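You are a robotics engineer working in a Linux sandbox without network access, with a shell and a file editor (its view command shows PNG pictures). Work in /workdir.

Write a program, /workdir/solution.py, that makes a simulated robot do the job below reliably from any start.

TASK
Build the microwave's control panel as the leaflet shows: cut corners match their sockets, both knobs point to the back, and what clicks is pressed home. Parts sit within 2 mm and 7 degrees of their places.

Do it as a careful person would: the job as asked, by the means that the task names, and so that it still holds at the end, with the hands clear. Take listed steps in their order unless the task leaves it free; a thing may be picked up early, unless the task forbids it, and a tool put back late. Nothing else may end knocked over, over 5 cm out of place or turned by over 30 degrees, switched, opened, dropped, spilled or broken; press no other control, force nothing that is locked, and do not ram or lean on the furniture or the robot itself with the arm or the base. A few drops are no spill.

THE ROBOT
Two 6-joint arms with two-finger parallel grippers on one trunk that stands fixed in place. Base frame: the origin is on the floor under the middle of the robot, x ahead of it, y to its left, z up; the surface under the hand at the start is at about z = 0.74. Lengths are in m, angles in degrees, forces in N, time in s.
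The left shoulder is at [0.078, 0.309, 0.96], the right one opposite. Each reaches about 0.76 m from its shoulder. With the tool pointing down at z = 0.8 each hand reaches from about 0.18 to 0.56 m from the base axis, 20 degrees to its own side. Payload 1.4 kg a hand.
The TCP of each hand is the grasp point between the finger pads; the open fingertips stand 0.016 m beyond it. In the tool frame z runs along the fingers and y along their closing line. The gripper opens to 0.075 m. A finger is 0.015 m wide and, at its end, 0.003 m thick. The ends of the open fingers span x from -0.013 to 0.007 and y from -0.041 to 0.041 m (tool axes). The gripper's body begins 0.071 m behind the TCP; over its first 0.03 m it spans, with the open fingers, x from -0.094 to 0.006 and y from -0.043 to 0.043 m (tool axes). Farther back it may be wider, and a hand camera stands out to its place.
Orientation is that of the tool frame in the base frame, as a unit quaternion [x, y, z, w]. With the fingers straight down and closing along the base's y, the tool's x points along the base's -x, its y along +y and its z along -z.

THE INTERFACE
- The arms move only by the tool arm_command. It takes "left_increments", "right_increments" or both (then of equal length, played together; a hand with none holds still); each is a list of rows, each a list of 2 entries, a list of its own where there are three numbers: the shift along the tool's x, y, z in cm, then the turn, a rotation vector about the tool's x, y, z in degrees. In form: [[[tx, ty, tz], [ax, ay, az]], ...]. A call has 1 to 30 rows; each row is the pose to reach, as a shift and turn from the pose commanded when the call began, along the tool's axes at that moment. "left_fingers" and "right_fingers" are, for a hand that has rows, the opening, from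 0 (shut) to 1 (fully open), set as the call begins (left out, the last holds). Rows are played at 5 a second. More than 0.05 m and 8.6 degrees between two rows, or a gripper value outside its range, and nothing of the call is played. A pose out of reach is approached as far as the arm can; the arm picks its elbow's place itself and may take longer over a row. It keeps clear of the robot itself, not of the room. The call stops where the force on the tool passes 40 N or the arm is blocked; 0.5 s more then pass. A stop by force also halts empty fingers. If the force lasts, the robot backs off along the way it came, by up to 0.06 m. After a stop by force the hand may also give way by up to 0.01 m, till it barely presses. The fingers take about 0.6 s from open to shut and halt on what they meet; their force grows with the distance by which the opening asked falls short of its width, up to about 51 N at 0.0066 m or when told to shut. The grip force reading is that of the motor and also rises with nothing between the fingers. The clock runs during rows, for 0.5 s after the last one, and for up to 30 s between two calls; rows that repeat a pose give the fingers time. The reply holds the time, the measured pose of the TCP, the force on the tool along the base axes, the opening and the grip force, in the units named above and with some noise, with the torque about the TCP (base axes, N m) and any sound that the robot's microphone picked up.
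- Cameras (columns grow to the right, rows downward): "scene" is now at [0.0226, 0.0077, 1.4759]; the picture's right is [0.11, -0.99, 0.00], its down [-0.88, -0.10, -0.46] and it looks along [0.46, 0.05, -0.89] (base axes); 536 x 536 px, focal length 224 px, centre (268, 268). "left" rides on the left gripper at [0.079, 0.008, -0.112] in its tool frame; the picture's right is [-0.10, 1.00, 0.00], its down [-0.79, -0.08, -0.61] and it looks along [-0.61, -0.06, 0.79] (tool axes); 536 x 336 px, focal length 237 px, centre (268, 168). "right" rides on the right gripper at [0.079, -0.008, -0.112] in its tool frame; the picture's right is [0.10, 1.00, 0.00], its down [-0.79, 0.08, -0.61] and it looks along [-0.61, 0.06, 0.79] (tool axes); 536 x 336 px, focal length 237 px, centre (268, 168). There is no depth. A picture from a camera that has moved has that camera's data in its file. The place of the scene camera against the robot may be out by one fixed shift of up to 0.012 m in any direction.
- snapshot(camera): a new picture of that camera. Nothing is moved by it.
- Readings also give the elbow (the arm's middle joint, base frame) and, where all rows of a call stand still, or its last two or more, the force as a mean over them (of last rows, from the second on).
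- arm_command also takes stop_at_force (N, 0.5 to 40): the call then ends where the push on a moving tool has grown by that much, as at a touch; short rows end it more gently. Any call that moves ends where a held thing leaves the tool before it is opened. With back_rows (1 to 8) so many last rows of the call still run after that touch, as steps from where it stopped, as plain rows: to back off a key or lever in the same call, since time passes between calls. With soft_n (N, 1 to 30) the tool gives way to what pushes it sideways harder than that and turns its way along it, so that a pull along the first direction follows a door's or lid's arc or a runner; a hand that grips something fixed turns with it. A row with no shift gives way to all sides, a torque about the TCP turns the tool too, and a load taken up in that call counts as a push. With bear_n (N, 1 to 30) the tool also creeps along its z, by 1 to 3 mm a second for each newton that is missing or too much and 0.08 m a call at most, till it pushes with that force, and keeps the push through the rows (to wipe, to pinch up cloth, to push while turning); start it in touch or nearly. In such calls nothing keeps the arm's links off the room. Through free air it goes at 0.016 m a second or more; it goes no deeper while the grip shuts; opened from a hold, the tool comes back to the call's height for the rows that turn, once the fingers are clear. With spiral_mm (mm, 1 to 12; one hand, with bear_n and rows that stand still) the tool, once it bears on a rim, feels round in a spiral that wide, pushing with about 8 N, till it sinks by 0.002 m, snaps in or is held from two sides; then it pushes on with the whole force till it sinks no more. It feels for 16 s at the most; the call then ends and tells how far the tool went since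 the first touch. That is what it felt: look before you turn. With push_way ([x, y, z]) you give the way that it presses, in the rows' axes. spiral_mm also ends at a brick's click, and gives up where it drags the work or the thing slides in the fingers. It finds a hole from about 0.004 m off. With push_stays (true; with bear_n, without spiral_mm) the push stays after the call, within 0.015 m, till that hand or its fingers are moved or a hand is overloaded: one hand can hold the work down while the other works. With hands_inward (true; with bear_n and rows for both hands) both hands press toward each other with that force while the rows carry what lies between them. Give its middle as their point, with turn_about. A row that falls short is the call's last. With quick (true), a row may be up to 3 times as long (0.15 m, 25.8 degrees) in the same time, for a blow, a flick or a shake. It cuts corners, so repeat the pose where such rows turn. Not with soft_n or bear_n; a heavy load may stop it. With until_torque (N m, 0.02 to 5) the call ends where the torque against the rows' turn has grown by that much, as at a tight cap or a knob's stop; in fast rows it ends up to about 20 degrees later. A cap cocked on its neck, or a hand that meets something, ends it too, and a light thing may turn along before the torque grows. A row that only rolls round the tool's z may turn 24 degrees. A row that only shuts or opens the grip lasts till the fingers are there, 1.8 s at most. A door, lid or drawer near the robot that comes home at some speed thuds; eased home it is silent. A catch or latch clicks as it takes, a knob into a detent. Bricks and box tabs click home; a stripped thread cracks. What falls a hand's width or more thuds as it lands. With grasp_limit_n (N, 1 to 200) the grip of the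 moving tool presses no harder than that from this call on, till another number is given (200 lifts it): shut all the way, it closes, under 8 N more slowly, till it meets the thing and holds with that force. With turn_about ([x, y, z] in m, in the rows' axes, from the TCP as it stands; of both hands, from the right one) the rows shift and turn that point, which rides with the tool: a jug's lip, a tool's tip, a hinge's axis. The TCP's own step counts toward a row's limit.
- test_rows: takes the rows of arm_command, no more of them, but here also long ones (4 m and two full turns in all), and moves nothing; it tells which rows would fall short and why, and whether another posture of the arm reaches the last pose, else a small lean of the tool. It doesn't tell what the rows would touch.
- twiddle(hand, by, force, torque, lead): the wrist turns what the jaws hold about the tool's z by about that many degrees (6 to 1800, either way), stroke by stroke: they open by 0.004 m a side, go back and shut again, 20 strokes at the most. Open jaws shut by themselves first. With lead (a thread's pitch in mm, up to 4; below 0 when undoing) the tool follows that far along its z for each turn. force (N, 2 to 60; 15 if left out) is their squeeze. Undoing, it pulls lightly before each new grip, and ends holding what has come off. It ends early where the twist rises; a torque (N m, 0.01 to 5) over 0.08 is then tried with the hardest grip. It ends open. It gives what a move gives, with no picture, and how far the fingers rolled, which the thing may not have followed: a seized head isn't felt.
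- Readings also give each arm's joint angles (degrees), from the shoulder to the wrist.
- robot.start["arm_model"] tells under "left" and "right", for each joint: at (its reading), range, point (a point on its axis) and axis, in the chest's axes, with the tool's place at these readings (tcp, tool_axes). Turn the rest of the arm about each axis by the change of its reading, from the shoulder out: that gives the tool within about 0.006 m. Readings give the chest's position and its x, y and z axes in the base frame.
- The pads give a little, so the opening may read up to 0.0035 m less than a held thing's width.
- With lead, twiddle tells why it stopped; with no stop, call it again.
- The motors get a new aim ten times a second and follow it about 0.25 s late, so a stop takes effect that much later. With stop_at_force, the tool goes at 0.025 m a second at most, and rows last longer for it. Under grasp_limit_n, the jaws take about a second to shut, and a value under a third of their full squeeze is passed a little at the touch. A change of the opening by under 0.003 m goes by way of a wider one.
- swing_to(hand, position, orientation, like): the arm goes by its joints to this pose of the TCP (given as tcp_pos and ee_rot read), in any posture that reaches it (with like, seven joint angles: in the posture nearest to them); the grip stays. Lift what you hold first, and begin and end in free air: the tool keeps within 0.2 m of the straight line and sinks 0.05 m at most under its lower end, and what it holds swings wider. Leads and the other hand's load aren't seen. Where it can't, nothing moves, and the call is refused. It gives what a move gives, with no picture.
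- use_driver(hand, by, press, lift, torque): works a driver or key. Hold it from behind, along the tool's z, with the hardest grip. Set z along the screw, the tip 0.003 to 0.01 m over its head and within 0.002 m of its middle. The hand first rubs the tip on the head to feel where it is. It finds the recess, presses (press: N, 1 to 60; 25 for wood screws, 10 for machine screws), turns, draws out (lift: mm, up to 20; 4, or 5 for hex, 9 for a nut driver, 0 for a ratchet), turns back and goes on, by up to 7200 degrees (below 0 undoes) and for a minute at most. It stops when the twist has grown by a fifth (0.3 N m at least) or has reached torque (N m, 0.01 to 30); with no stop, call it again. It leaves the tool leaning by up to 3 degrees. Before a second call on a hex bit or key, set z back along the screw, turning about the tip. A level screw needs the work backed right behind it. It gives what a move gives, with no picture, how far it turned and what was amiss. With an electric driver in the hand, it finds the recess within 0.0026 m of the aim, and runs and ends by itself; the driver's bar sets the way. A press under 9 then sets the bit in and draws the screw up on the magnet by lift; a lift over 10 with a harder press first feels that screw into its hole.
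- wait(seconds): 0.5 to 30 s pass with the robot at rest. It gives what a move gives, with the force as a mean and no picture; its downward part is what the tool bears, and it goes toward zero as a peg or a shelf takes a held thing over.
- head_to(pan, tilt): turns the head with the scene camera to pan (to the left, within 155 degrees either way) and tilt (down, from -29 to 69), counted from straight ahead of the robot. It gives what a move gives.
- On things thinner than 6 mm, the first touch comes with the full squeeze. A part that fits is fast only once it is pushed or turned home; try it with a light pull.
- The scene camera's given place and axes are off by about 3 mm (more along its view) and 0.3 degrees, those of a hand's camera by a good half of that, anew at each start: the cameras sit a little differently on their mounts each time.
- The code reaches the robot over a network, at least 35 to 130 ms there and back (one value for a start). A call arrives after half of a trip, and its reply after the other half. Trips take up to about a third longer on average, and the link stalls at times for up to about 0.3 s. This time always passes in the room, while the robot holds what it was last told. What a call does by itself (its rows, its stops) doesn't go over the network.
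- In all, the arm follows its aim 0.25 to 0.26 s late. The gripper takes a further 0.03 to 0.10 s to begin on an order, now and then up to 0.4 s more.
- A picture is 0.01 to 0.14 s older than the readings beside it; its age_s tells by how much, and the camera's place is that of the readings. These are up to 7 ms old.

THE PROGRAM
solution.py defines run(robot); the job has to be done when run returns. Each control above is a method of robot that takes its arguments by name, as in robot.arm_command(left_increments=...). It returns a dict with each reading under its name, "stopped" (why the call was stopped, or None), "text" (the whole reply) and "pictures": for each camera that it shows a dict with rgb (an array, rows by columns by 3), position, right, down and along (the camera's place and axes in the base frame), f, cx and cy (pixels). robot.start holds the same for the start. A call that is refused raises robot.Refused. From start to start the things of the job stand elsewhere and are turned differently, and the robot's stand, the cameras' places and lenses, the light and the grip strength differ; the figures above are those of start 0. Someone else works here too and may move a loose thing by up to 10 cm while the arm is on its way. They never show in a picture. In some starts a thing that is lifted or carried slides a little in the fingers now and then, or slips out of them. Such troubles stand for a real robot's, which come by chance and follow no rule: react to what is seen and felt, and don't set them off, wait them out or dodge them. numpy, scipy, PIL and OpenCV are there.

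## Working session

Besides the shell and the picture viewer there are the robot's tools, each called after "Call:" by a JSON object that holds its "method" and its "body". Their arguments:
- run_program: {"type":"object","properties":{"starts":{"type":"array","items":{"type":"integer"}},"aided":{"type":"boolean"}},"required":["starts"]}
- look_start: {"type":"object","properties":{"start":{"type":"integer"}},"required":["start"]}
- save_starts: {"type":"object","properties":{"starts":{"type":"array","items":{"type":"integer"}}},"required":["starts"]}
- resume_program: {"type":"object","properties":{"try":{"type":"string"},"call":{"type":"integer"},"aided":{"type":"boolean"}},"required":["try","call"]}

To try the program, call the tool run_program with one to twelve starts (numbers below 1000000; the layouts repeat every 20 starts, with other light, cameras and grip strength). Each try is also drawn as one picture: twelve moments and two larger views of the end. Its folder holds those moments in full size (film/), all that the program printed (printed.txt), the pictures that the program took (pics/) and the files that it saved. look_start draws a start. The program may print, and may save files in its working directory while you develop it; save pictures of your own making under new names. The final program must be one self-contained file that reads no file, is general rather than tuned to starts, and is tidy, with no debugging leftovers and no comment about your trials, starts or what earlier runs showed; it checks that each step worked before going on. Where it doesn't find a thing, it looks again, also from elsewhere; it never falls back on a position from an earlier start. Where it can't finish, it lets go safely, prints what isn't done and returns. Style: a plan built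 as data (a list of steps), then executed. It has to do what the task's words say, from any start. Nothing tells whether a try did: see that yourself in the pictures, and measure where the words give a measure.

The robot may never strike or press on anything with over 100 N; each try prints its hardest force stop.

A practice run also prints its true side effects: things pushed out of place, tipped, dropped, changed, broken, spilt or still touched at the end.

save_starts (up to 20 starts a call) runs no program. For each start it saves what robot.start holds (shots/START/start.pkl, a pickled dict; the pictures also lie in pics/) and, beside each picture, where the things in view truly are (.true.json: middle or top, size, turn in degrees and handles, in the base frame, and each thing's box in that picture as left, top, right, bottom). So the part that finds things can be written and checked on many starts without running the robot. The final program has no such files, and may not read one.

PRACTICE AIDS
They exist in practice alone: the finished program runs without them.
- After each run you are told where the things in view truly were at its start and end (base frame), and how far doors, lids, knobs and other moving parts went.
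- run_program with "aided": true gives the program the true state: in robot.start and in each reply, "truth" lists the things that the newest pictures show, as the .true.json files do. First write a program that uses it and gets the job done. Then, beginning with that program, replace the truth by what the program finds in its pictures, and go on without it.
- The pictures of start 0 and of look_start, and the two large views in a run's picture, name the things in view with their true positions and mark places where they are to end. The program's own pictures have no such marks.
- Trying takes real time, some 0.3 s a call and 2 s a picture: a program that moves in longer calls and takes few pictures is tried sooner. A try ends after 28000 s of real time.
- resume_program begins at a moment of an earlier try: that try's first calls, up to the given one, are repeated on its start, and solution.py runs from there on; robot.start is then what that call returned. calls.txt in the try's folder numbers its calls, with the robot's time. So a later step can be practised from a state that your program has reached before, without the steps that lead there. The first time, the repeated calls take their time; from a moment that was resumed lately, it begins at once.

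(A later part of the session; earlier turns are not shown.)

```bash
cd /workdir; ls; ls src dev; wc -l src/* dev/*.py; cat build.sh
```

```text
build.sh
dev
pics
runs
shots
solution.py
src
start0
dev:
am.py
arm0.py
ba.pkl
ba.py
base.py
bmodel.py
crop.py
dbg.py
e1.py
fb18.pkl
fb7.pkl
fb9.pkl
fing.pkl
fing.py
kin.py
mont.py
pmodel.py
vis.py
x_survey.py

src:
a_geometry.py
b_shapes.py
c_parts.py
d_kinematics.py
e_fitting.py
f_arm.py
g_seeing.py
h_planning.py
  102 src/a_geometry.py
   80 src/b_shapes.py
  120 src/c_parts.py
   40 src/d_kinematics.py
  150 src/e_fitting.py
  177 src/f_arm.py
  279 src/g_seeing.py
   78 src/h_planning.py
   37 dev/am.py
   40 dev/arm0.py
   59 dev/ba.py
   24 dev/base.py
   17 dev/bmodel.py
   18 dev/crop.py
   40 dev/dbg.py
   20 dev/e1.py
   49 dev/fing.py
   33 dev/kin.py
   14 dev/mont.py
   46 dev/pmodel.py
  174 dev/vis.py
   47 dev/x_survey.py
 1644 total
#!/bin/bash
# usage: build.sh main-file   (debug build)
cd /workdir; cat src/[a-w]_*.py dev/dbg.py "$@" > solution.py; python3 -c "import solution" 
```

```bash
cd /workdir; cat src/a_geometry.py src/b_shapes.py src/c_parts.py
```

```text
"""Builds the microwave's control panel with two arms and their hand cameras.

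Lengths are in mm and angles in degrees. The world frame is the base frame, lowered to the table top.
A pose is a 4 x 4 matrix. A part's frame has its origin under the part's middle; on the finished panel
its x runs from left to right and its y points to the back.
"""
from dataclasses import dataclass, field

import cv2
import numpy as np
from scipy.spatial.transform import Rotation

# ---------------------------------------------------------------- geometry

UP = np.array([0.0, 0.0, 1.0])


def rot(vector):
    return Rotation.from_rotvec(np.reshape(vector, (-1, 3)), degrees=True).as_matrix().reshape(np.shape(vector) + (3,))


def turn(axis, angle):
    """Rotations about the x, y or z axis (0, 1, 2); the angle may be an array."""
    angle = np.radians(angle)
    R = np.zeros(np.shape(angle) + (3, 3))
    i, j = (axis + 1) % 3, (axis + 2) % 3
    R[..., axis, axis] = 1
    R[..., i, i] = R[..., j, j] = np.cos(angle)
    R[..., j, i] = np.sin(angle)
    R[..., i, j] = -R[..., j, i]
    return R


def frame(p=(0, 0, 0), R=None, yaw=0.0):
    R = turn(2, yaw) if R is None else R
    T = np.zeros(np.broadcast_shapes(np.shape(p)[:-1], R.shape[:-2]) + (4, 4))
    T[..., :3, :3], T[..., :3, 3], T[..., 3, 3] = R, p, 1
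    return T


def inv(T):
    R = np.swapaxes(T[..., :3, :3], -1, -2)
    return frame(-(R @ T[..., :3, 3:])[..., 0], R)


def apply(T, X):
    X = np.asarray(X, float)
    return X @ np.swapaxes(T[..., :3, :3], -1, -2) + (T[..., None, :3, 3] if X.ndim > 1 else T[..., :3, 3])


def nudge(d):
    """The pose for a shift and a rotation vector."""
    d = np.asarray(d, float)
    return frame(d[..., :3], rot(d[..., 3:]))


def gap(A, B):
    """The shift and rotation vector from pose A to pose B, along A's axes."""
    D = inv(A) @ B
    vector = Rotation.from_matrix(D[..., :3, :3].reshape(-1, 3, 3)).as_rotvec(degrees=True)
    return np.concatenate([D[..., :3, 3], vector.reshape(D.shape[:-2] + (3,))], -1)


def carry_over(T):
    """The matrix that turns a small nudge of the frame T into the same motion as a nudge of its parent frame."""
    R = T[:3, :3]
    return np.block([[R, np.radians(np.cross(T[:3, 3], R.T).T)], [np.zeros((3, 3)), R]])


def raised(T, height):
    return frame(np.multiply.outer(height, UP)) @ T


def yaw_of(T):
    return np.degrees(np.arctan2(T[..., 1, 0], T[..., 0, 0]))


def tilt_of(T):
    return np.degrees(np.arccos(np.clip(T[..., 2, 2], -1, 1)))


def level(T, z=0.0):
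    return frame([T[0, 3], T[1, 3], z], yaw=yaw_of(T))


def apart(A, B):
    return np.linalg.norm(A[..., :2, 3] - B[..., :2, 3], axis=-1)


def wrap(angle, period=360.0):
    return (angle + period / 2) % period - period / 2


def unit(v):
    return v / np.maximum(np.linalg.norm(v, axis=-1, keepdims=True), 1e-9)


def pointing(heading, pitch):
    """Tool axes with the fingers down, the camera looking along the heading and the fingers lifted toward it by the pitch."""
    return turn(2, heading) @ turn(1, 180 - np.asarray(pitch, float))


# ---------------------------------------------------------------- shapes

PAINT = dict(table=(105, 122, 148), board=(35, 125, 55), cream=(205, 195, 175), steel=(140, 138, 130),
             black=(50, 50, 52), white=(215, 212, 205), red=(205, 40, 40), green=(35, 140, 50), pane=(65, 95, 65),
             orange=(205, 120, 35), brown=(115, 70, 45), wood=(160, 110, 70), blue=(45, 95, 175),
             zinc=(150, 143, 115), brass=(150, 125, 50), fascia=(185, 185, 185))
PAINTS = list(PAINT)
RGB = np.array(list(PAINT.values()), float)


def rect(width, depth, cut=0.0, at=(0, 0)):
    x, y = width / 2, depth / 2
    corner = [(x, y - cut), (x - cut, y)] if cut else [(x, y)]
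    return np.array([(-x, -y), (x, -y), *corner, (-x, y)]) + at


def span(x0, x1, y0, y1):
    return rect(abs(x1 - x0), abs(y1 - y0), at=((x0 + x1) / 2, (y0 + y1) / 2))


def disc(diameter, at=(0, 0), corners=16):
    angle = np.arange(corners) * 2 * np.pi / corners
    return diameter / 2 * np.c_[np.cos(angle), np.sin(angle)] + at


def grown(outline, by):
    after = unit(np.roll(outline, -1, 0) - outline)[:, ::-1] * [1, -1]
    before = np.roll(after, 1, 0)
    return outline + by * (before + after) / (1 + (before * after).sum(1))[:, None]


def prism(outline, z0, z1, paint, top=None, T=np.eye(4)):
    """A convex solid: its lower corners, its upper corners and its paint."""
    top = outline if top is None else top
    return apply(T, np.c_[outline, np.full(len(top), z0)]), apply(T, np.c_[top, np.full(len(top), z1)]), paint


def decal(outline, z, paint):
    return prism(outline, z - 0.2, z + 0.05, paint)


def ring(inner, outer, z0, z1, paint):
    return [prism(np.array([outer[i - 1], outer[i], inner[i], inner[i - 1]]), z0, z1, paint) for i in range(len(inner))]


class Shape:
    """Convex solids, with their faces for casting rays and points along their edges for fitting."""

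    def __init__(self, solids, step=1.5):
        normals, offsets, paints, self.first, points = [], [], [], [], []
        for low, high, paint in solids:
            n = len(low)
            sides = unit(np.cross(np.roll(low, -1, 0) - low, high - low))
            top = unit(np.cross(high, np.roll(high, -1, 0)).sum(0))
            self.first.append(len(normals))
            normals += [*sides, top, -top]
            offsets += [*(sides * low).sum(1), top @ high[0], -top @ low[0]]
            paints += [PAINTS.index(paint)] * (n + 2)
            for i in range(n if step else 0):
                j = (i + 1) % n
                for a, b, other, rounded in ((low[i], low[j], -top, 0), (high[i], high[j], top, 0), (low[j], high[j], sides[j], n > 12)):
                    count = int(np.linalg.norm(b - a) / step + 0.61)
                    points += [np.r_[a + (b - a) * (k + 0.5) / count, unit(b - a), sides[i], other, rounded] for k in range(count)]
        self.solids, self.normals, self.offsets, self.paints = solids, np.array(normals), np.array(offsets), np.array(paints)
        self.points, self.tangents, self.face_a, self.face_b, rounded = np.hsplit(np.reshape(points, (-1, 13)), [3, 6, 9, 12])
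        self.rounded = rounded[:, 0] > 0
        self.corners = np.vstack([np.vstack(solid[:2]) for solid in solids])

    def cast(self, T, rays):
        """Depth and face at which a camera's rays meet the shape, posed at T before it (inf and -1 for a miss)."""
        slope = (self.normals @ T[:3, :3].T).astype('f4') @ rays.T.astype('f4')
        slope[slope == 0] = 1e-9
        meet = (self.offsets - self.normals @ inv(T)[:3, 3]).astype('f4')[:, None] / slope
        enter = np.where(slope < 0, meet, np.float32(-1e9))
        near = np.maximum.reduceat(enter, self.first)
        far = np.minimum.reduceat(np.where(slope > 0, meet, np.float32(1e9)), self.first)
        depth = np.where((near < far) & (near > 0), near, np.inf).min(0)
        return depth, np.where(np.isfinite(depth), (enter == depth).argmax(0), -1)


# ---------------------------------------------------------------- the parts, the board and the hand


@dataclass(eq=False)
class Kind:
    """A sort of part. A grip is (x, y, heading, width); tip is the fingertips' height above the part's foot."""
    name: str
    colour: str
    shape: Shape
    period: float
    grips: list
    tip: float

    def __post_init__(self):
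        self.size = np.ptp(self.shape.corners, axis=0)


def box_grips(width, depth):
    return [(0, 0, 90, width), (0, 0, -90, width), (0, 0, 0, depth), (0, 0, 180, depth)]


def round_grips(diameter):
    return [(0, 0, heading, diameter) for heading in range(-150, 181, 30)]


def shafted(outline, paint):
    return Shape([prism(outline, 0, 15.9, paint), prism(disc(11.3), 15.9, 17.7, 'brass'), prism(disc(5.6), 15.9, 34, 'steel')])


def capped(base, shoulder, cap, height, paint, marks=()):
    return Shape([prism(base, 0, shoulder, paint), prism(cap, shoulder, height - 1.5, paint),
                  prism(cap, height - 1.5, height, paint, grown(cap, -1.5)), *marks])


def knob(diameter):
    pointer = span(-1, 1, 0.15 * diameter, 0.46 * diameter)
    return Shape([prism(disc(diameter, corners=32), 0, 17, 'white'), decal(pointer, 17, 'black')])


def fascia():
    def block(x0, x1, y0, y1, z0=13.2):
        return prism(span(x0, x1, y0, y1), z0, 16, 'fascia')

    solids, x = [block(-160, 160, -29.1, -27, 0), block(-160, 160, 27, 29.1, 0)], -160
    for at, width, depth in ((-114, 43.6, 19.7), (-44, 8, 8), (14, 8, 8), (74, 14.8, 20.7), (98, 14.8, 20.7), (126, 19.7, 27.8)):
        left, right = at - width / 2, at + width / 2
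        solids += [block(x, left, -27, 27), block(left, right, depth / 2, 27), block(left, right, -27, -depth / 2)]
        x = right
    return Shape(solids + [block(x, 160, -27, 27)], 2.5)


def fuse():
    lying = frame([0, 0, 3], turn(0, 90))
    return Shape([prism(disc(6), -10, 10, 'white', T=lying), prism(disc(6.2), 10, 16, 'steel', T=lying),
                  prism(disc(6.2), -16, -10, 'steel', T=lying)], 1.0)


def board():
    solids = [prism(rect(329.1, 67.3), -BOARD_TOP, -1.4, 'black'), prism(rect(319.2, 57.5), -1.4, 0, 'board')]
    for x, outline in ((-114, rect(50, 28, 7)), (-74, rect(16, 22, 5)), (-44, rect(30, 34, 8)), (14, rect(42, 42, 10)),
                       (50, disc(16)), (74, rect(12, 20)), (98, rect(12, 20)), (126, rect(24, 34))):
        solids += ring(grown(outline, 0.67) + (x, 0), grown(outline, 2.6) + (x, 0), 0, RIM, 'cream')
    for x in (-151, 151):
        solids += [prism(disc(11.1, (x, 0)), 0, 7.5, 'cream'), prism(disc(6, (x, 0)), 7.5, 18, 'cream')]
    return Shape(solids, 2.5)


def fingers(opening, step=0.0):
    solids = []
    for side in (-1, 1):
        tip, middle, root = (span(x0, x1, side * (opening / 2 + y0), side * (opening / 2 + y1))
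                             for x0, x1, y0, y1 in ((-7, 4.6, 0.4, 3.3), (-25.6, 6.9, -0.4, 6.9), (-73, 7.3, 6.2, 22.3)))
        solids += [prism(middle, -14, 16, 'black', tip), prism(root, -52, -14, 'black', middle)]
    return Shape(solids, step)


def palm(opening):
    half = opening / 2
    return Shape([prism(span(-100, 9, -max(48, half + 24), max(48, half + 24)), -110, -60, 'black')]
                 + [prism(span(-80, 8, side * (half + 4), side * (half + 24)), -60, -52, 'black') for side in (-1, 1)], 0)


BOARD_TOP, RIM, GROOVE = 16.6, 4.75, 12.0
BOARD = board()
CLIPS = Shape([prism(span(-23, -13, side * 8, side * 19), 0, 13, 'steel') for side in (-1, 1)], 0)
BOLT_TABS = Shape([prism(rect(376, 26), -BOARD_TOP, -8, 'black')], 0)
STRIPES = [decal(rect(11, 1.5, at=(0, y)), 31, 'white') for y in (-4, 0, 4)]

FUSE = Kind('fuse', 'white', fuse(), 180, [(0, 0, 0, 32), (0, 0, 180, 32)], 0.8)
BLOCK = Kind('grooved block', 'warm', Shape([prism(rect(40, 16), 0, 14, 'wood')]), 180, [], 0)
BUZZER = Kind('buzzer', 'dark', Shape([prism(disc(16, corners=24), 0, 13, 'black'), decal(disc(3, corners=8), 13, 'steel')], 1.0),
              30, round_grips(16), 6.2)
RELAY = Kind('relay', 'warm', Shape([prism(rect(16, 22, 5.1), 0, 16.4, 'orange')], 1.0), 360, box_grips(16, 22), 7)
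DISPLAY = Kind('display module', 'blue', Shape([prism(rect(50, 28, 7), 0, 16.4, 'blue'), decal(rect(38, 16), 16.4, 'black')]),
               360, box_grips(50, 28), 7)
TIMER = Kind('timer', 'zinc', shafted(rect(42, 42, 10), 'zinc'), 360, box_grips(42, 42), 7)
SELECTOR = Kind('selector', 'warm', shafted(rect(30, 34, 8), 'brown'), 360, box_grips(30, 34), 7)
SWITCH = Kind('microswitch', 'dark', Shape([prism(rect(12, 20), 0, 13.4, 'black'), prism(rect(4, 6), 13.4, 16, 'white')], 1.0),
              180, box_grips(12, 20), 6.2)
PLUNGER = Kind('door plunger', 'dark', capped(rect(24, 34), 18, rect(18.7, 26.7), 31, 'black', STRIPES), 180, box_grips(24, 34), 8)
START_KEY = Kind('start keycap', 'green', capped(rect(17, 25), 8.7, rect(13.7, 19.8), 22, 'green'), 180, box_grips(13.7, 19.8), 10.5)
STOP_KEY = Kind('stop keycap', 'red', capped(rect(17, 25), 8.7, rect(13.7, 19.8), 22, 'red'), 180, box_grips(13.7, 19.8), 10.5)
FASCIA = Kind('fascia', 'white', fascia(), 360, [(x, 0, heading, 58) for x in (-40, 0, 40) for heading in (0, 180)], 4)
BEZEL = Kind('bezel', 'dark', Shape(ring(rect(42.8, 18.3), rect(52, 28), 3.1, 11, 'black') + [prism(rect(42.8, 18.3), 0, 3.4, 'pane')]),
             180, box_grips(52, 28), 4.6)
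SMALL_KNOB = Kind('small knob', 'white', knob(28), 360, round_grips(28), 4)
LARGE_KNOB = Kind('large knob', 'white', knob(38), 360, round_grips(38), 4)
KINDS = (FUSE, BLOCK, BUZZER, RELAY, DISPLAY, TIMER, SELECTOR, SWITCH, PLUNGER, START_KEY, STOP_KEY, FASCIA, BEZEL, SMALL_KNOB, LARGE_KNOB)


@dataclass(eq=False)
class Thing:
    """A part in the world, with how well and from how far it was last seen."""
    kind: Kind
    pose: np.ndarray
    score: float = 1.0
    distance: float = 0.0
    fitted: bool = False
```

```bash
cd /workdir; cat src/d_kinematics.py src/e_fitting.py
```

```text
# ---------------------------------------------------------------- kinematics

SHOULDER_OUT, UPPER_ARM, FOREARM, FOREARM_BEND, WRIST_LINK = 20.0, 264.0, 252.2, 13.76, 74.0
WRIST_TO_TCP = np.array([44.0, 0.0, 166.3])
JOINT_LOW = np.array([-140.0, -85.0, 27.0, -86.0, -86.0, -116.0])
JOINT_HIGH = np.array([140.0, 116.0, 172.0, 86.0, 86.0, 116.0])


def forward(q):
    """The tool pose, from the point where the arm's first axis passes the shoulder's height."""
    q = np.asarray(q, float)
    upper, fore, wrist = q[..., 1], q[..., 1] + q[..., 2] - FOREARM_BEND, q[..., 1:4].sum(-1)
    p = UPPER_ARM * turn(1, upper)[..., 2] + FOREARM * turn(1, fore)[..., 2] + WRIST_LINK * turn(1, wrist)[..., 2]
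    R = turn(1, wrist) @ turn(0, q[..., 4]) @ turn(2, q[..., 5])
    return frame(yaw=q[..., 0]) @ frame(p + [SHOULDER_OUT, 0, 0] + R @ WRIST_TO_TCP, R)


def inverse(T):
    """The joint angles for tool poses; the elbow's is below its limit where the arm is too short."""
    centre = T[..., :3, 3] - T[..., :3, :3] @ WRIST_TO_TCP
    azimuth = np.degrees(np.arctan2(centre[..., 1], centre[..., 0]))
    R = turn(2, -azimuth) @ T[..., :3, :3]
    wrist = np.arctan2(R[..., 0, 2], R[..., 2, 2]) % (2 * np.pi)
    out = np.hypot(centre[..., 0], centre[..., 1]) - SHOULDER_OUT - WRIST_LINK * np.sin(wrist)
    up = centre[..., 2] - WRIST_LINK * np.cos(wrist)
    cosine = (out ** 2 + up ** 2 - UPPER_ARM ** 2 - FOREARM ** 2) / (2 * UPPER_ARM * FOREARM)
    bend = np.arccos(np.clip(cosine, -1, 1))
    upper = np.arctan2(out, up) - np.arctan2(FOREARM * np.sin(bend), UPPER_ARM + FOREARM * np.cos(bend))
    elbow = bend + np.radians(FOREARM_BEND)
    side, roll = -np.arcsin(np.clip(R[..., 1, 2], -1, 1)), np.arctan2(R[..., 1, 0], R[..., 1, 1])
    return np.degrees(np.stack([np.radians(azimuth), upper, elbow, wrist - upper - elbow, side, roll], -1))


def jacobian(q):
    """Shift and turn of the tool along the base's axes for a degree of each joint."""
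    T = forward(q)
    local = gap(T, forward(q + 0.01 * np.eye(6))) * 100
    return np.vstack([T[:3, :3] @ local[:, :3].T, T[:3, :3] @ local[:, 3:].T])


# ---------------------------------------------------------------- fitting shapes to pictures


def sample(image, uv):
    uv = uv.astype('f4')
    return cv2.remap(image, uv[..., 0], uv[..., 1], cv2.INTER_LINEAR, borderMode=cv2.BORDER_REPLICATE)


def tone(rgb):
    """Brightness, warmth and greenness, all as logarithms."""
    r, g, b = np.moveaxis(np.log(rgb + 8.0), -1, 0)
    return np.stack([(r + g + b) / 3, r - b, g - (r + b) / 2], -1).astype('f4')


def knowledge(*sigmas):
    return np.diag(np.array(sigmas, float) ** -2)


class View:
    """A picture with the world pose of its camera and the shapes (in the camera's frame) that always block it."""

    def __init__(self, picture, pose, blockers=()):
        self.rgb = np.asarray(picture['rgb'])[:, :, :3].astype('f4')
        self.focus, self.centre = picture['f'], np.array([picture['cx'], picture['cy']]) - 0.5
        self.size = np.array(self.rgb.shape[1::-1])
        self.tone = tone(self.rgb)
        self.pose, self.blockers = pose, list(blockers)

    def project(self, P):
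        return P[..., :2] / np.maximum(P[..., 2:], 1.0) * self.focus + self.centre

    def pixel(self, X):
        return self.project(apply(inv(self.pose), X))

    def rays(self, uv):
        return np.concatenate([(uv - self.centre) / self.focus, np.ones_like(uv[..., :1])], -1)

    def ground(self, uv, height):
        """Where the rays through these pixels come down to that height."""
        rays = self.rays(np.asarray(uv, float)) @ self.pose[:3, :3].T
        return self.pose[:3, 3] + rays * (height - self.pose[2, 3]) / np.minimum(rays[..., 2:], -1e-3)

    def inside(self, uv, margin=3):
        return ((uv > margin) & (uv < self.size - 1 - margin)).all(-1)

    def cover(self, shapes, margin=0):
        """The pixels of shapes that are posed in the camera's frame."""
        mask = np.zeros(self.rgb.shape[:2], 'u1')
        for shape, T in shapes:
            for low, high, _ in shape.solids:
                P = apply(T, np.vstack([low, high]))
                if P[:, 2].max() > 10:
                    uv = self.project(np.c_[P[:, :2], np.maximum(P[:, 2], 10)])
                    cv2.fillConvexPoly(mask, cv2.convexHull(np.round(uv * 8).astype('i4')), 1, shift=3)
        return cv2.dilate(mask, np.ones((2 * margin + 1,) * 2, 'u1')) > 0


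class Edges:
    """The edge points that a view shows of a shape at T before the camera, and how they move with a nudge of T."""

    def __init__(self, view, shape, T, blockers=(), margin=3):
        eye = inv(T)[:3, 3] - shape.points
        a, b = (eye * shape.face_a).sum(1) > 0, (eye * shape.face_b).sum(1) > 0
        P = apply(T, shape.points)
        uv = view.project(P)
        normal = unit(view.project(P + shape.tangents @ T[:3, :3].T) - uv)[:, ::-1] * [1, -1]
        index = np.flatnonzero(np.where(shape.rounded, a != b, a | b) & (P[:, 2] > 20) & view.inside(uv, margin))
        index = index[shape.cast(T, view.rays(uv[index]))[0] > P[index, 2] - 0.4]
        for other, pose in blockers:
            near = view.project(apply(pose, other.corners))
            suspect = index[((uv[index] > near.min(0) - 3) & (uv[index] < near.max(0) + 3)).all(1)]
            for side in (-2, 2) if len(suspect) else ():
                depth = other.cast(pose, view.rays(uv[suspect] + side * normal[suspect]))[0]
                index = np.setdiff1d(index, suspect[depth < P[suspect, 2] - 1])
        faces = np.array([shape.cast(T, view.rays(uv[index] + side * normal[index]))[1] for side in (-0.8, 0.8)])
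        paints = np.where(faces < 0, 0, shape.paints[faces])
        creased = (paints[0] > 0) & ((shape.normals[faces[0]] * shape.normals[faces[1]]).sum(1) < 0.8)
        keep = (paints[0] != paints[1]) | creased
        self.index, self.paints = index[keep], paints[:, keep]
        self.P, self.uv, self.normal = P[self.index], uv[self.index], normal[self.index]
        self.painted = self.paints[0] != self.paints[1]
        slope = np.c_[self.normal, -(self.normal * self.P[:, :2]).sum(1) / self.P[:, 2]] * view.focus / self.P[:, 2:] @ T[:3, :3]
        self.J = np.c_[slope, np.radians(np.cross(shape.points[self.index], slope))]

    def steps(self, view, reach, by_paint):
        """For each point, the four strongest colour steps across the edge: their distances in pixels and their weights."""
        along = np.arange(-reach - 1, reach + 1.01, 0.5)
        line = self.uv[:, None] + along[:, None] * self.normal[:, None]
        sideways = (self.normal[:, ::-1] * [1, -1])[:, None]
        profile = sum(sample(view.rgb, line + k * sideways) for k in (-1, 0, 1)) / 3
        change = profile[:, 3:] + profile[:, 2:-1] - profile[:, 1:-2] - profile[:, :-3]
        if by_paint:
            strength = np.maximum((change * unit(RGB[self.paints[1]] - RGB[self.paints[0]])[:, None]).sum(2), 0)
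        else:
            strength = np.linalg.norm(change, axis=2)
        before, peak, after = strength[:, :-2], strength[:, 1:-1], strength[:, 2:]
        at = along[2:-3] + 0.25 + 0.25 * (before - after) / np.minimum(before + after - 2 * peak, -1e-6)
        peak = np.where((peak > before) & (peak >= after), peak, 0)
        best = np.argsort(-peak, 1)[:, :4]
        weight = np.minimum(np.take_along_axis(peak, best, 1) / 40, 1) ** 2 * np.where(self.painted, 1, 0.5)[:, None]
        return np.take_along_axis(at, best, 1).clip(-reach - 1, reach + 1), weight


@dataclass
class Fit:
    pose: np.ndarray
    information: np.ndarray
    support: float
    count: int


def fit_edges(view, shape, T, prior, blockers=(), reaches=(4, 2.5), expected=None, by_paint=False):
    """Moves the shape, posed at T before the camera, onto the picture's edges, held to the expected pose by the prior."""
    expected = T if expected is None else expected
    for reach in reaches:
        edges = Edges(view, shape, T, view.blockers + list(blockers))
        if len(edges.uv) < 8:
            return Fit(T, np.zeros((6, 6)), 0.0, 0)
        at, weight = edges.steps(view, reach, by_paint)
        pull, move = prior @ gap(T, expected), np.zeros(6)
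        for sigma in np.geomspace(reach / 2, 0.7, 6):
            share = weight * np.exp(-0.5 * ((at - (edges.J @ move)[:, None]) / sigma) ** 2)
            share /= share.sum(1, keepdims=True) + 0.15
            information = edges.J.T @ (edges.J * share.sum(1, keepdims=True)) / (2 * sigma ** 2)
            move = np.linalg.solve(information + prior, edges.J.T @ (share * at).sum(1) / (2 * sigma ** 2) + pull)
        T = T @ nudge(move)
    counted = edges.painted if edges.painted.any() else slice(None)
    return Fit(T, information, share.sum(1)[counted].mean(), len(edges.uv))


def search_edges(view, shape, T, spread, rng, blockers=()):
    """A cross-entropy search for the pose, within that covariance of T, at which the paints change where they should."""
    edges = Edges(view, shape, T, view.blockers + list(blockers))
    chosen = rng.permutation(np.flatnonzero(edges.painted))[:300]
    if len(chosen) < 20:
        return T
    scale = np.array([0.6, 1.2, 1.2], 'f4')
    points, normal = shape.points[edges.index[chosen]], edges.normal[chosen]
    way = unit((tone(RGB)[edges.paints[1, chosen]] - tone(RGB)[edges.paints[0, chosen]]) * scale) * scale
    mean, prior = np.zeros(6), np.linalg.inv(spread)
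    for blur in (5, 4, 3, 2.5, 2, 1.5, 1, 1):
        soft = cv2.GaussianBlur(view.tone, (0, 0), blur * 0.7)
        moves = rng.multivariate_normal(mean, spread, 800)
        uv = view.project(apply(T @ nudge(moves), points))
        step = ((sample(soft, uv + blur * normal) - sample(soft, uv - blur * normal)) * way).sum(2)
        best = moves[np.argsort(0.004 * (moves @ prior * moves).sum(1) - np.tanh(step / 0.35).mean(1))[:40]]
        mean, spread = best.mean(0), np.cov(best.T) * 1.4 + 1e-6 * np.eye(6)
    return T @ nudge(mean)
```

```bash
cd /workdir; cat src/f_arm.py src/h_planning.py
```

```text
# ---------------------------------------------------------------- the arms

TABLE_HEIGHT = 740.0
FULL_OPENING = 75.0
STIFFNESS = np.radians([80, 80, 80, 10, 10, 10]) * 1000
FRICTION = np.array([0.35, 0.9, 0.8, 0.45, 0.45, 0.4])
BACKLASH = np.array([0.13, 0.05, 0.0, 0.0, 0.08, 0.05])
JOINT_GRAIN = np.array([0.015, 0.02, 0.025, 0.04, 0.05, 0.12])
# An arm's errors: joint offsets, shift and tilt of its root, nudge of its camera, backlash.
ERROR_SIGMAS = np.r_[[3.0] * 6, 5, 5, 10, 0.2, 0.2, 0.3, 0.3, 0.8, 0.15, 0.15, 0.15, [0.05] * 6]


class Trouble(Exception):
    """Something went other than planned; the step is taken up again from what can be seen."""


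class Arm:
    """Moves one soft arm to world poses, allowing for its calibration errors and for the friction in its joints."""

    def __init__(self, robot, side):
        self.robot, self.side = robot, side
        start = robot.start
        first, second = 1000 * (start['chest position'] + np.array(start['arm_model'][side]['point'][:2]) @ start['chest axes'])
        self.root = frame([first[0], first[1], second[2]])
        self.outward = np.sign(first[1])
        self.errors = np.zeros(len(ERROR_SIGMAS))
        self.friction, self.sag, self.way = FRICTION.copy(), np.zeros(6), np.zeros(6)
        self.sightings, self.held, self.in_hand = [], None, None
        self.read(start)
        self.aim = self.q.copy()
        picture = start['pictures'][side]
        axes = Rotation.from_matrix(np.c_[picture['right'], picture['down'], picture['along']]).as_matrix()
        self.given_mount = inv(self.root @ forward(self.q)) @ frame(1000 * np.array(picture['position']), axes)

    def read(self, reply):
        tool = frame(1000 * np.array(reply[f'{self.side}_tcp_pos']), Rotation.from_quat(reply[f'{self.side}_ee_rot']).as_matrix())
        self.q = inverse(inv(self.root) @ tool)
        self.opening = 1000 * reply[f'{self.side}_opening']
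        self.reply = reply

    def footing(self, errors):
        tilt = np.concatenate([errors[..., 6:11], np.zeros_like(errors[..., :1])], -1)
        return raised(self.root, -TABLE_HEIGHT) @ nudge(tilt)

    @staticmethod
    def true_joints(q, aim, errors):
        return q + errors[..., :6] - (BACKLASH + errors[..., 17:]) * np.tanh((aim - q) / 0.15)

    def camera_for(self, q, aim, errors):
        return self.footing(errors) @ forward(self.true_joints(q, aim, errors)) @ self.given_mount @ nudge(errors[..., 11:17])

    @property
    def joints(self):
        return self.true_joints(self.q, self.aim, self.errors)

    @property
    def mount(self):
        return self.given_mount @ nudge(self.errors[11:17])

    @property
    def pose(self):
        return self.pose_at(self.joints)

    def pose_at(self, joints):
        return self.footing(self.errors) @ forward(joints)

    def joints_at(self, T):
        return inverse(inv(self.footing(self.errors)) @ T)

    def leeway(self, T):
        """How far the joints stay from their limits at these poses."""
        joints = self.joints_at(T)
        read = joints - self.errors[:6]
        return np.minimum(np.minimum(read, joints) - JOINT_LOW, JOINT_HIGH - read).min(-1)

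    def play(self, aims, opening=None, **options):
        """Sends joint aims as rows and returns what the robot said of them."""
        said = ''
        if opening is not None:
            options[f'{self.side}_fingers'] = float(np.clip(opening / FULL_OPENING, 0, 1))
        for rows in np.array_split(np.asarray(aims), -(-len(aims) // 30)):
            steps = [[(step[:3] / 10).tolist(), step[3:].tolist()] for step in gap(forward(self.aim), forward(rows))]
            reply = self.robot.arm_command(**{f'{self.side}_increments': steps}, **options)
            self.read(reply)
            self.aim = rows[-1]
            said += reply['text']
            trace_call(self, reply)  #D
            if reply['stopped'] or 'out of reach' in reply['text']:
                self.aim, self.way = self.q.copy(), np.zeros(6)
                raise Trouble(f"the {self.side} arm was stopped: {reply['stopped'] or 'out of reach'}")
        return said

    def follow(self, path, opening=None, pace=1.0, learn=True):
        """Goes along true joint angles, easing in and out, with each joint aimed past its goal by what friction holds back."""
        before = self.joints
        path = np.vstack([before, path])
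        poses = forward(path)
        steps = gap(poses[:-1], poses[1:])
        effort = np.max([np.linalg.norm(steps[:, :3], axis=1) / 36, np.linalg.norm(steps[:, 3:], axis=1) / 5.5,
                         np.abs(np.diff(path, axis=0)).max(1) / 9], axis=0) / pace
        marks = np.r_[0, np.cumsum(effort + 1e-9)]
        count = 1
        while (strides := np.minimum(1, np.minimum(0.4 * np.arange(1, count + 1), 0.06 * 2.5 ** np.arange(count)[::-1]))).sum() < marks[-1]:
            count += 1
        times = np.cumsum(strides) / strides.sum() * marks[-1]
        path = np.stack([np.interp(times, marks, joint) for joint in path.T], -1)
        aims, aim, turned_at, way = [], self.aim, before, self.way
        for joints in path:
            moving = np.abs(joints - turned_at) > JOINT_GRAIN
            way = np.where(moving, np.sign(joints - turned_at), way)
            turned_at = np.where(moving, joints, turned_at)
            aim = np.where(moving | (turned_at != before), joints - self.errors[:6] + self.sag + way * self.friction, aim)
            aims.append(aim)
        said = self.play(aims, opening)
        if learn:
            miss = np.where(turned_at != before, path[-1] - self.joints, 0).clip(-0.6, 0.6)
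            reversed_here = (way * self.way < 0) & (np.abs(path[-1] - before) < 1.5)
            grown_by = np.where(reversed_here, 0.4 * way * miss, 0)
            self.friction = (self.friction + grown_by).clip(0.4 * FRICTION, 2 * FRICTION)
            self.sag = (self.sag + miss - way * grown_by).clip(-1.5, 1.5)
        self.way = way
        return said

    def glide(self, T, opening=None, pace=0.6, learn=True):
        """Goes straight to a pose."""
        if self.leeway(T) < -4:
            raise Trouble(f'the {self.side} arm does not reach there')
        way = gap(self.pose, T)
        count = int(np.linalg.norm(way) / 10) + 1
        path = self.joints_at(self.pose @ nudge(np.outer(np.arange(1, count + 1) / count, way)))
        return self.follow(path, opening, pace, learn)

    def settle(self, T, tolerance):
        for _ in range(4):
            if np.linalg.norm(gap(self.pose, T)[:3]) < tolerance:
                break
            self.glide(T)

    def grip(self, opening, **options):
        return self.play([self.aim] * 3, opening, **options)

    def bear(self, force, at, rows=4):
        """Presses straight down with that force at a world point, from where the tool is now."""
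        push = np.array([0, 0, -force])
        J = jacobian(self.joints)
        torque = J[:3].T @ push + np.radians(J[3:].T @ np.cross(at - self.pose[:3, 3], push))
        self.way = np.where(np.abs(torque) > 0.1, np.sign(torque), 0)
        aim = self.joints - self.errors[:6] + self.sag + np.degrees(torque) / STIFFNESS
        return self.play(np.linspace(self.aim, aim, rows + 1)[1:])


def calibrate(arms, board, board_sigmas, rounds):
    """Fits both arms' errors and the board's place to the sightings of the board. Returns the place and the covariance."""
    count = len(ERROR_SIGMAS)
    x = np.concatenate([arm.errors for arm in arms] + [np.zeros(3)])
    prior = knowledge(*ERROR_SIGMAS, *ERROR_SIGMAS, *board_sigmas)
    for _ in range(rounds):
        normal, slope = prior.copy(), -prior @ x
        for i, arm in enumerate(arms):
            if not arm.sightings:
                continue
            q, aim, camera, whitener = (np.array(column) for column in zip(*arm.sightings))
            columns = np.r_[i * count + np.arange(count), 2 * count + np.arange(3)]
            trials = (x[columns] + np.vstack([np.zeros(len(columns)), 1e-3 * np.eye(len(columns))]))[:, None]
            place = board @ frame(trials[..., -3:] * [1, 1, 0], yaw=trials[..., -1])
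            miss = (whitener @ gap(place @ camera, arm.camera_for(q, aim, trials[..., :count]))[..., None])[..., 0]
            size = np.linalg.norm(miss[0], axis=1, keepdims=True)
            miss /= np.sqrt(1 + (size / max(4, 2 * np.median(size))) ** 2)
            J = (miss[1:] - miss[0]).reshape(len(columns), -1) / 1e-3
            normal[np.ix_(columns, columns)] += J @ J.T
            slope[columns] -= J @ miss[0].ravel()
        x = x + np.linalg.solve(normal, slope)
    for i, arm in enumerate(arms):
        arm.errors = x[i * count:(i + 1) * count]
    return board @ frame([x[-3], x[-2], 0], yaw=x[-1]), np.linalg.inv(normal)


# ---------------------------------------------------------------- planning moves

CELL, GRID_CORNER, GRID_SIZE = 2.0, np.array([-200.0, -900.0]), (600, 900)
TRUNK = Shape([prism(span(-200, 150, -420, 420), 0, 170, 'black')], 0)


class Terrain:
    """The height of what stands on the table, each thing widened by a margin."""

    def __init__(self, board, placed, margin=4.0):
        self.heights = np.zeros(GRID_SIZE, 'f4')
        solids = [apply(T, np.vstack(solid[:2])) for shape, T in [(TRUNK, np.eye(4)), *placed] + ([] if board is None else
                  [(BOARD, board), (CLIPS, board), (BOLT_TABS, board)]) for solid in shape.solids]
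        for corners in sorted(solids, key=lambda corners: corners[:, 2].max()):
            outline = (corners[:, None, :2] + disc(2 * margin, corners=8)).reshape(-1, 2)
            cells = np.round((outline - GRID_CORNER)[:, ::-1] / CELL * 8).astype('i4')
            cv2.fillConvexPoly(self.heights, cv2.convexHull(cells), float(corners[:, 2].max()), shift=3)

    def under(self, points):
        cells = np.round((points[..., :2] - GRID_CORNER) / CELL).astype(int).clip(0, np.array(GRID_SIZE) - 1)
        return self.heights[cells[..., 0], cells[..., 1]]

    def clearance(self, T, points):
        """How far the points of a body at these poses stay above the things, or above the bare table."""
        world = apply(T, points)
        return (world[..., 2] - self.under(world)).min(-1)


def lattice(*axes):
    return np.stack(np.meshgrid(*axes), -1).reshape(-1, 3).astype(float)


HAND_POINTS = np.vstack([lattice([74, 86, 98], [-20, 0, 20], [-106, -134]), lattice([10, 30, 50], [-8, 8], [-108]),
                         lattice([-100, -70, -40, -15, 8], [-46, -23, 0, 23, 46], [-64]), lattice([-75, -12], [-30, 30], [-150, -220])])
FINGER_POINTS = np.array([(x, y, z) for z, back, front, thick in ((16, -7, 5, 3), (8, -12, 6, 4), (0, -17, 6, 5), (-14, -26, 7, 7),
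                          (-26, -41, 7, 12), (-38, -56, 7, 17), (-52, -73, 7, 22)) for x in (back, front) for y in (0, thick)], float)


def hand_points(opening):
    half = FINGER_POINTS + [0, opening / 2, 0]
    return np.vstack([HAND_POINTS, half, half * [1, -1, 1]])


def foot_points(kind):
    width, depth = kind.size[:2]
    return lattice(np.linspace(-width / 2, width / 2, int(width / 11) + 2), np.linspace(-depth / 2, depth / 2, int(depth / 11) + 2), [0])


def travel(arm, goal, terrain, opening=None, headroom=22.0):
    """Goes to a pose by the joints, raised wherever the hand or its load would come near something."""
    if arm.leeway(goal) < -4:
        raise Trouble(f'the {arm.side} arm does not reach there')
    ends = np.array([arm.joints, arm.joints_at(goal)])
    count = int(np.abs(ends[1] - ends[0]).max() / 1.0) + 2
    path = np.linspace(*ends, count)
    points = hand_points(arm.opening) if opening is None else np.vstack([hand_points(arm.opening), hand_points(opening)])
    if arm.held is not None:
        points = np.vstack([points, apply(arm.in_hand, foot_points(arm.held.kind))])
    points = (points[:, None] + [(0, 0, 0), (7, 7, 0), (-7, -7, 0), (7, -7, 0), (-7, 7, 0)]).reshape(-1, 3)
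    poses = arm.pose_at(path)
    along = np.r_[0, np.cumsum(np.linalg.norm(np.diff(apply(poses, points[::20]), axis=0), axis=2).max(1))]
    wanted = np.minimum(headroom, 4 + 0.5 * np.minimum(along, along[-1] - along))
    lift = np.zeros(count)
    for _ in range(3):
        lift += np.maximum(0, wanted - terrain.clearance(arm.pose_at(lifted(path, lift)), points))
        lift = (lift - 0.4 * np.maximum(0, np.abs(along - along[:, None]) - 25)).max(1).clip(0, 160)
    arm.follow(np.vstack([lifted(path, lift), ends[1]]), opening)


def lifted(joints, height):
    """The joint angles with the hand raised by about that height from the shoulder, keeping its direction."""
    reach = UPPER_ARM * np.sin(np.radians(joints[:, 1])) + FOREARM * np.sin(np.radians(joints[:, 1] + joints[:, 2] - FOREARM_BEND))
    angle = np.degrees(height / np.maximum(reach, 150))
    joints = joints + np.outer(angle, [0, -1, 0, 1, 0, 0])
    joints[:, 3] = np.minimum(joints[:, 3], JOINT_HIGH[3] - 5)
    return joints
```

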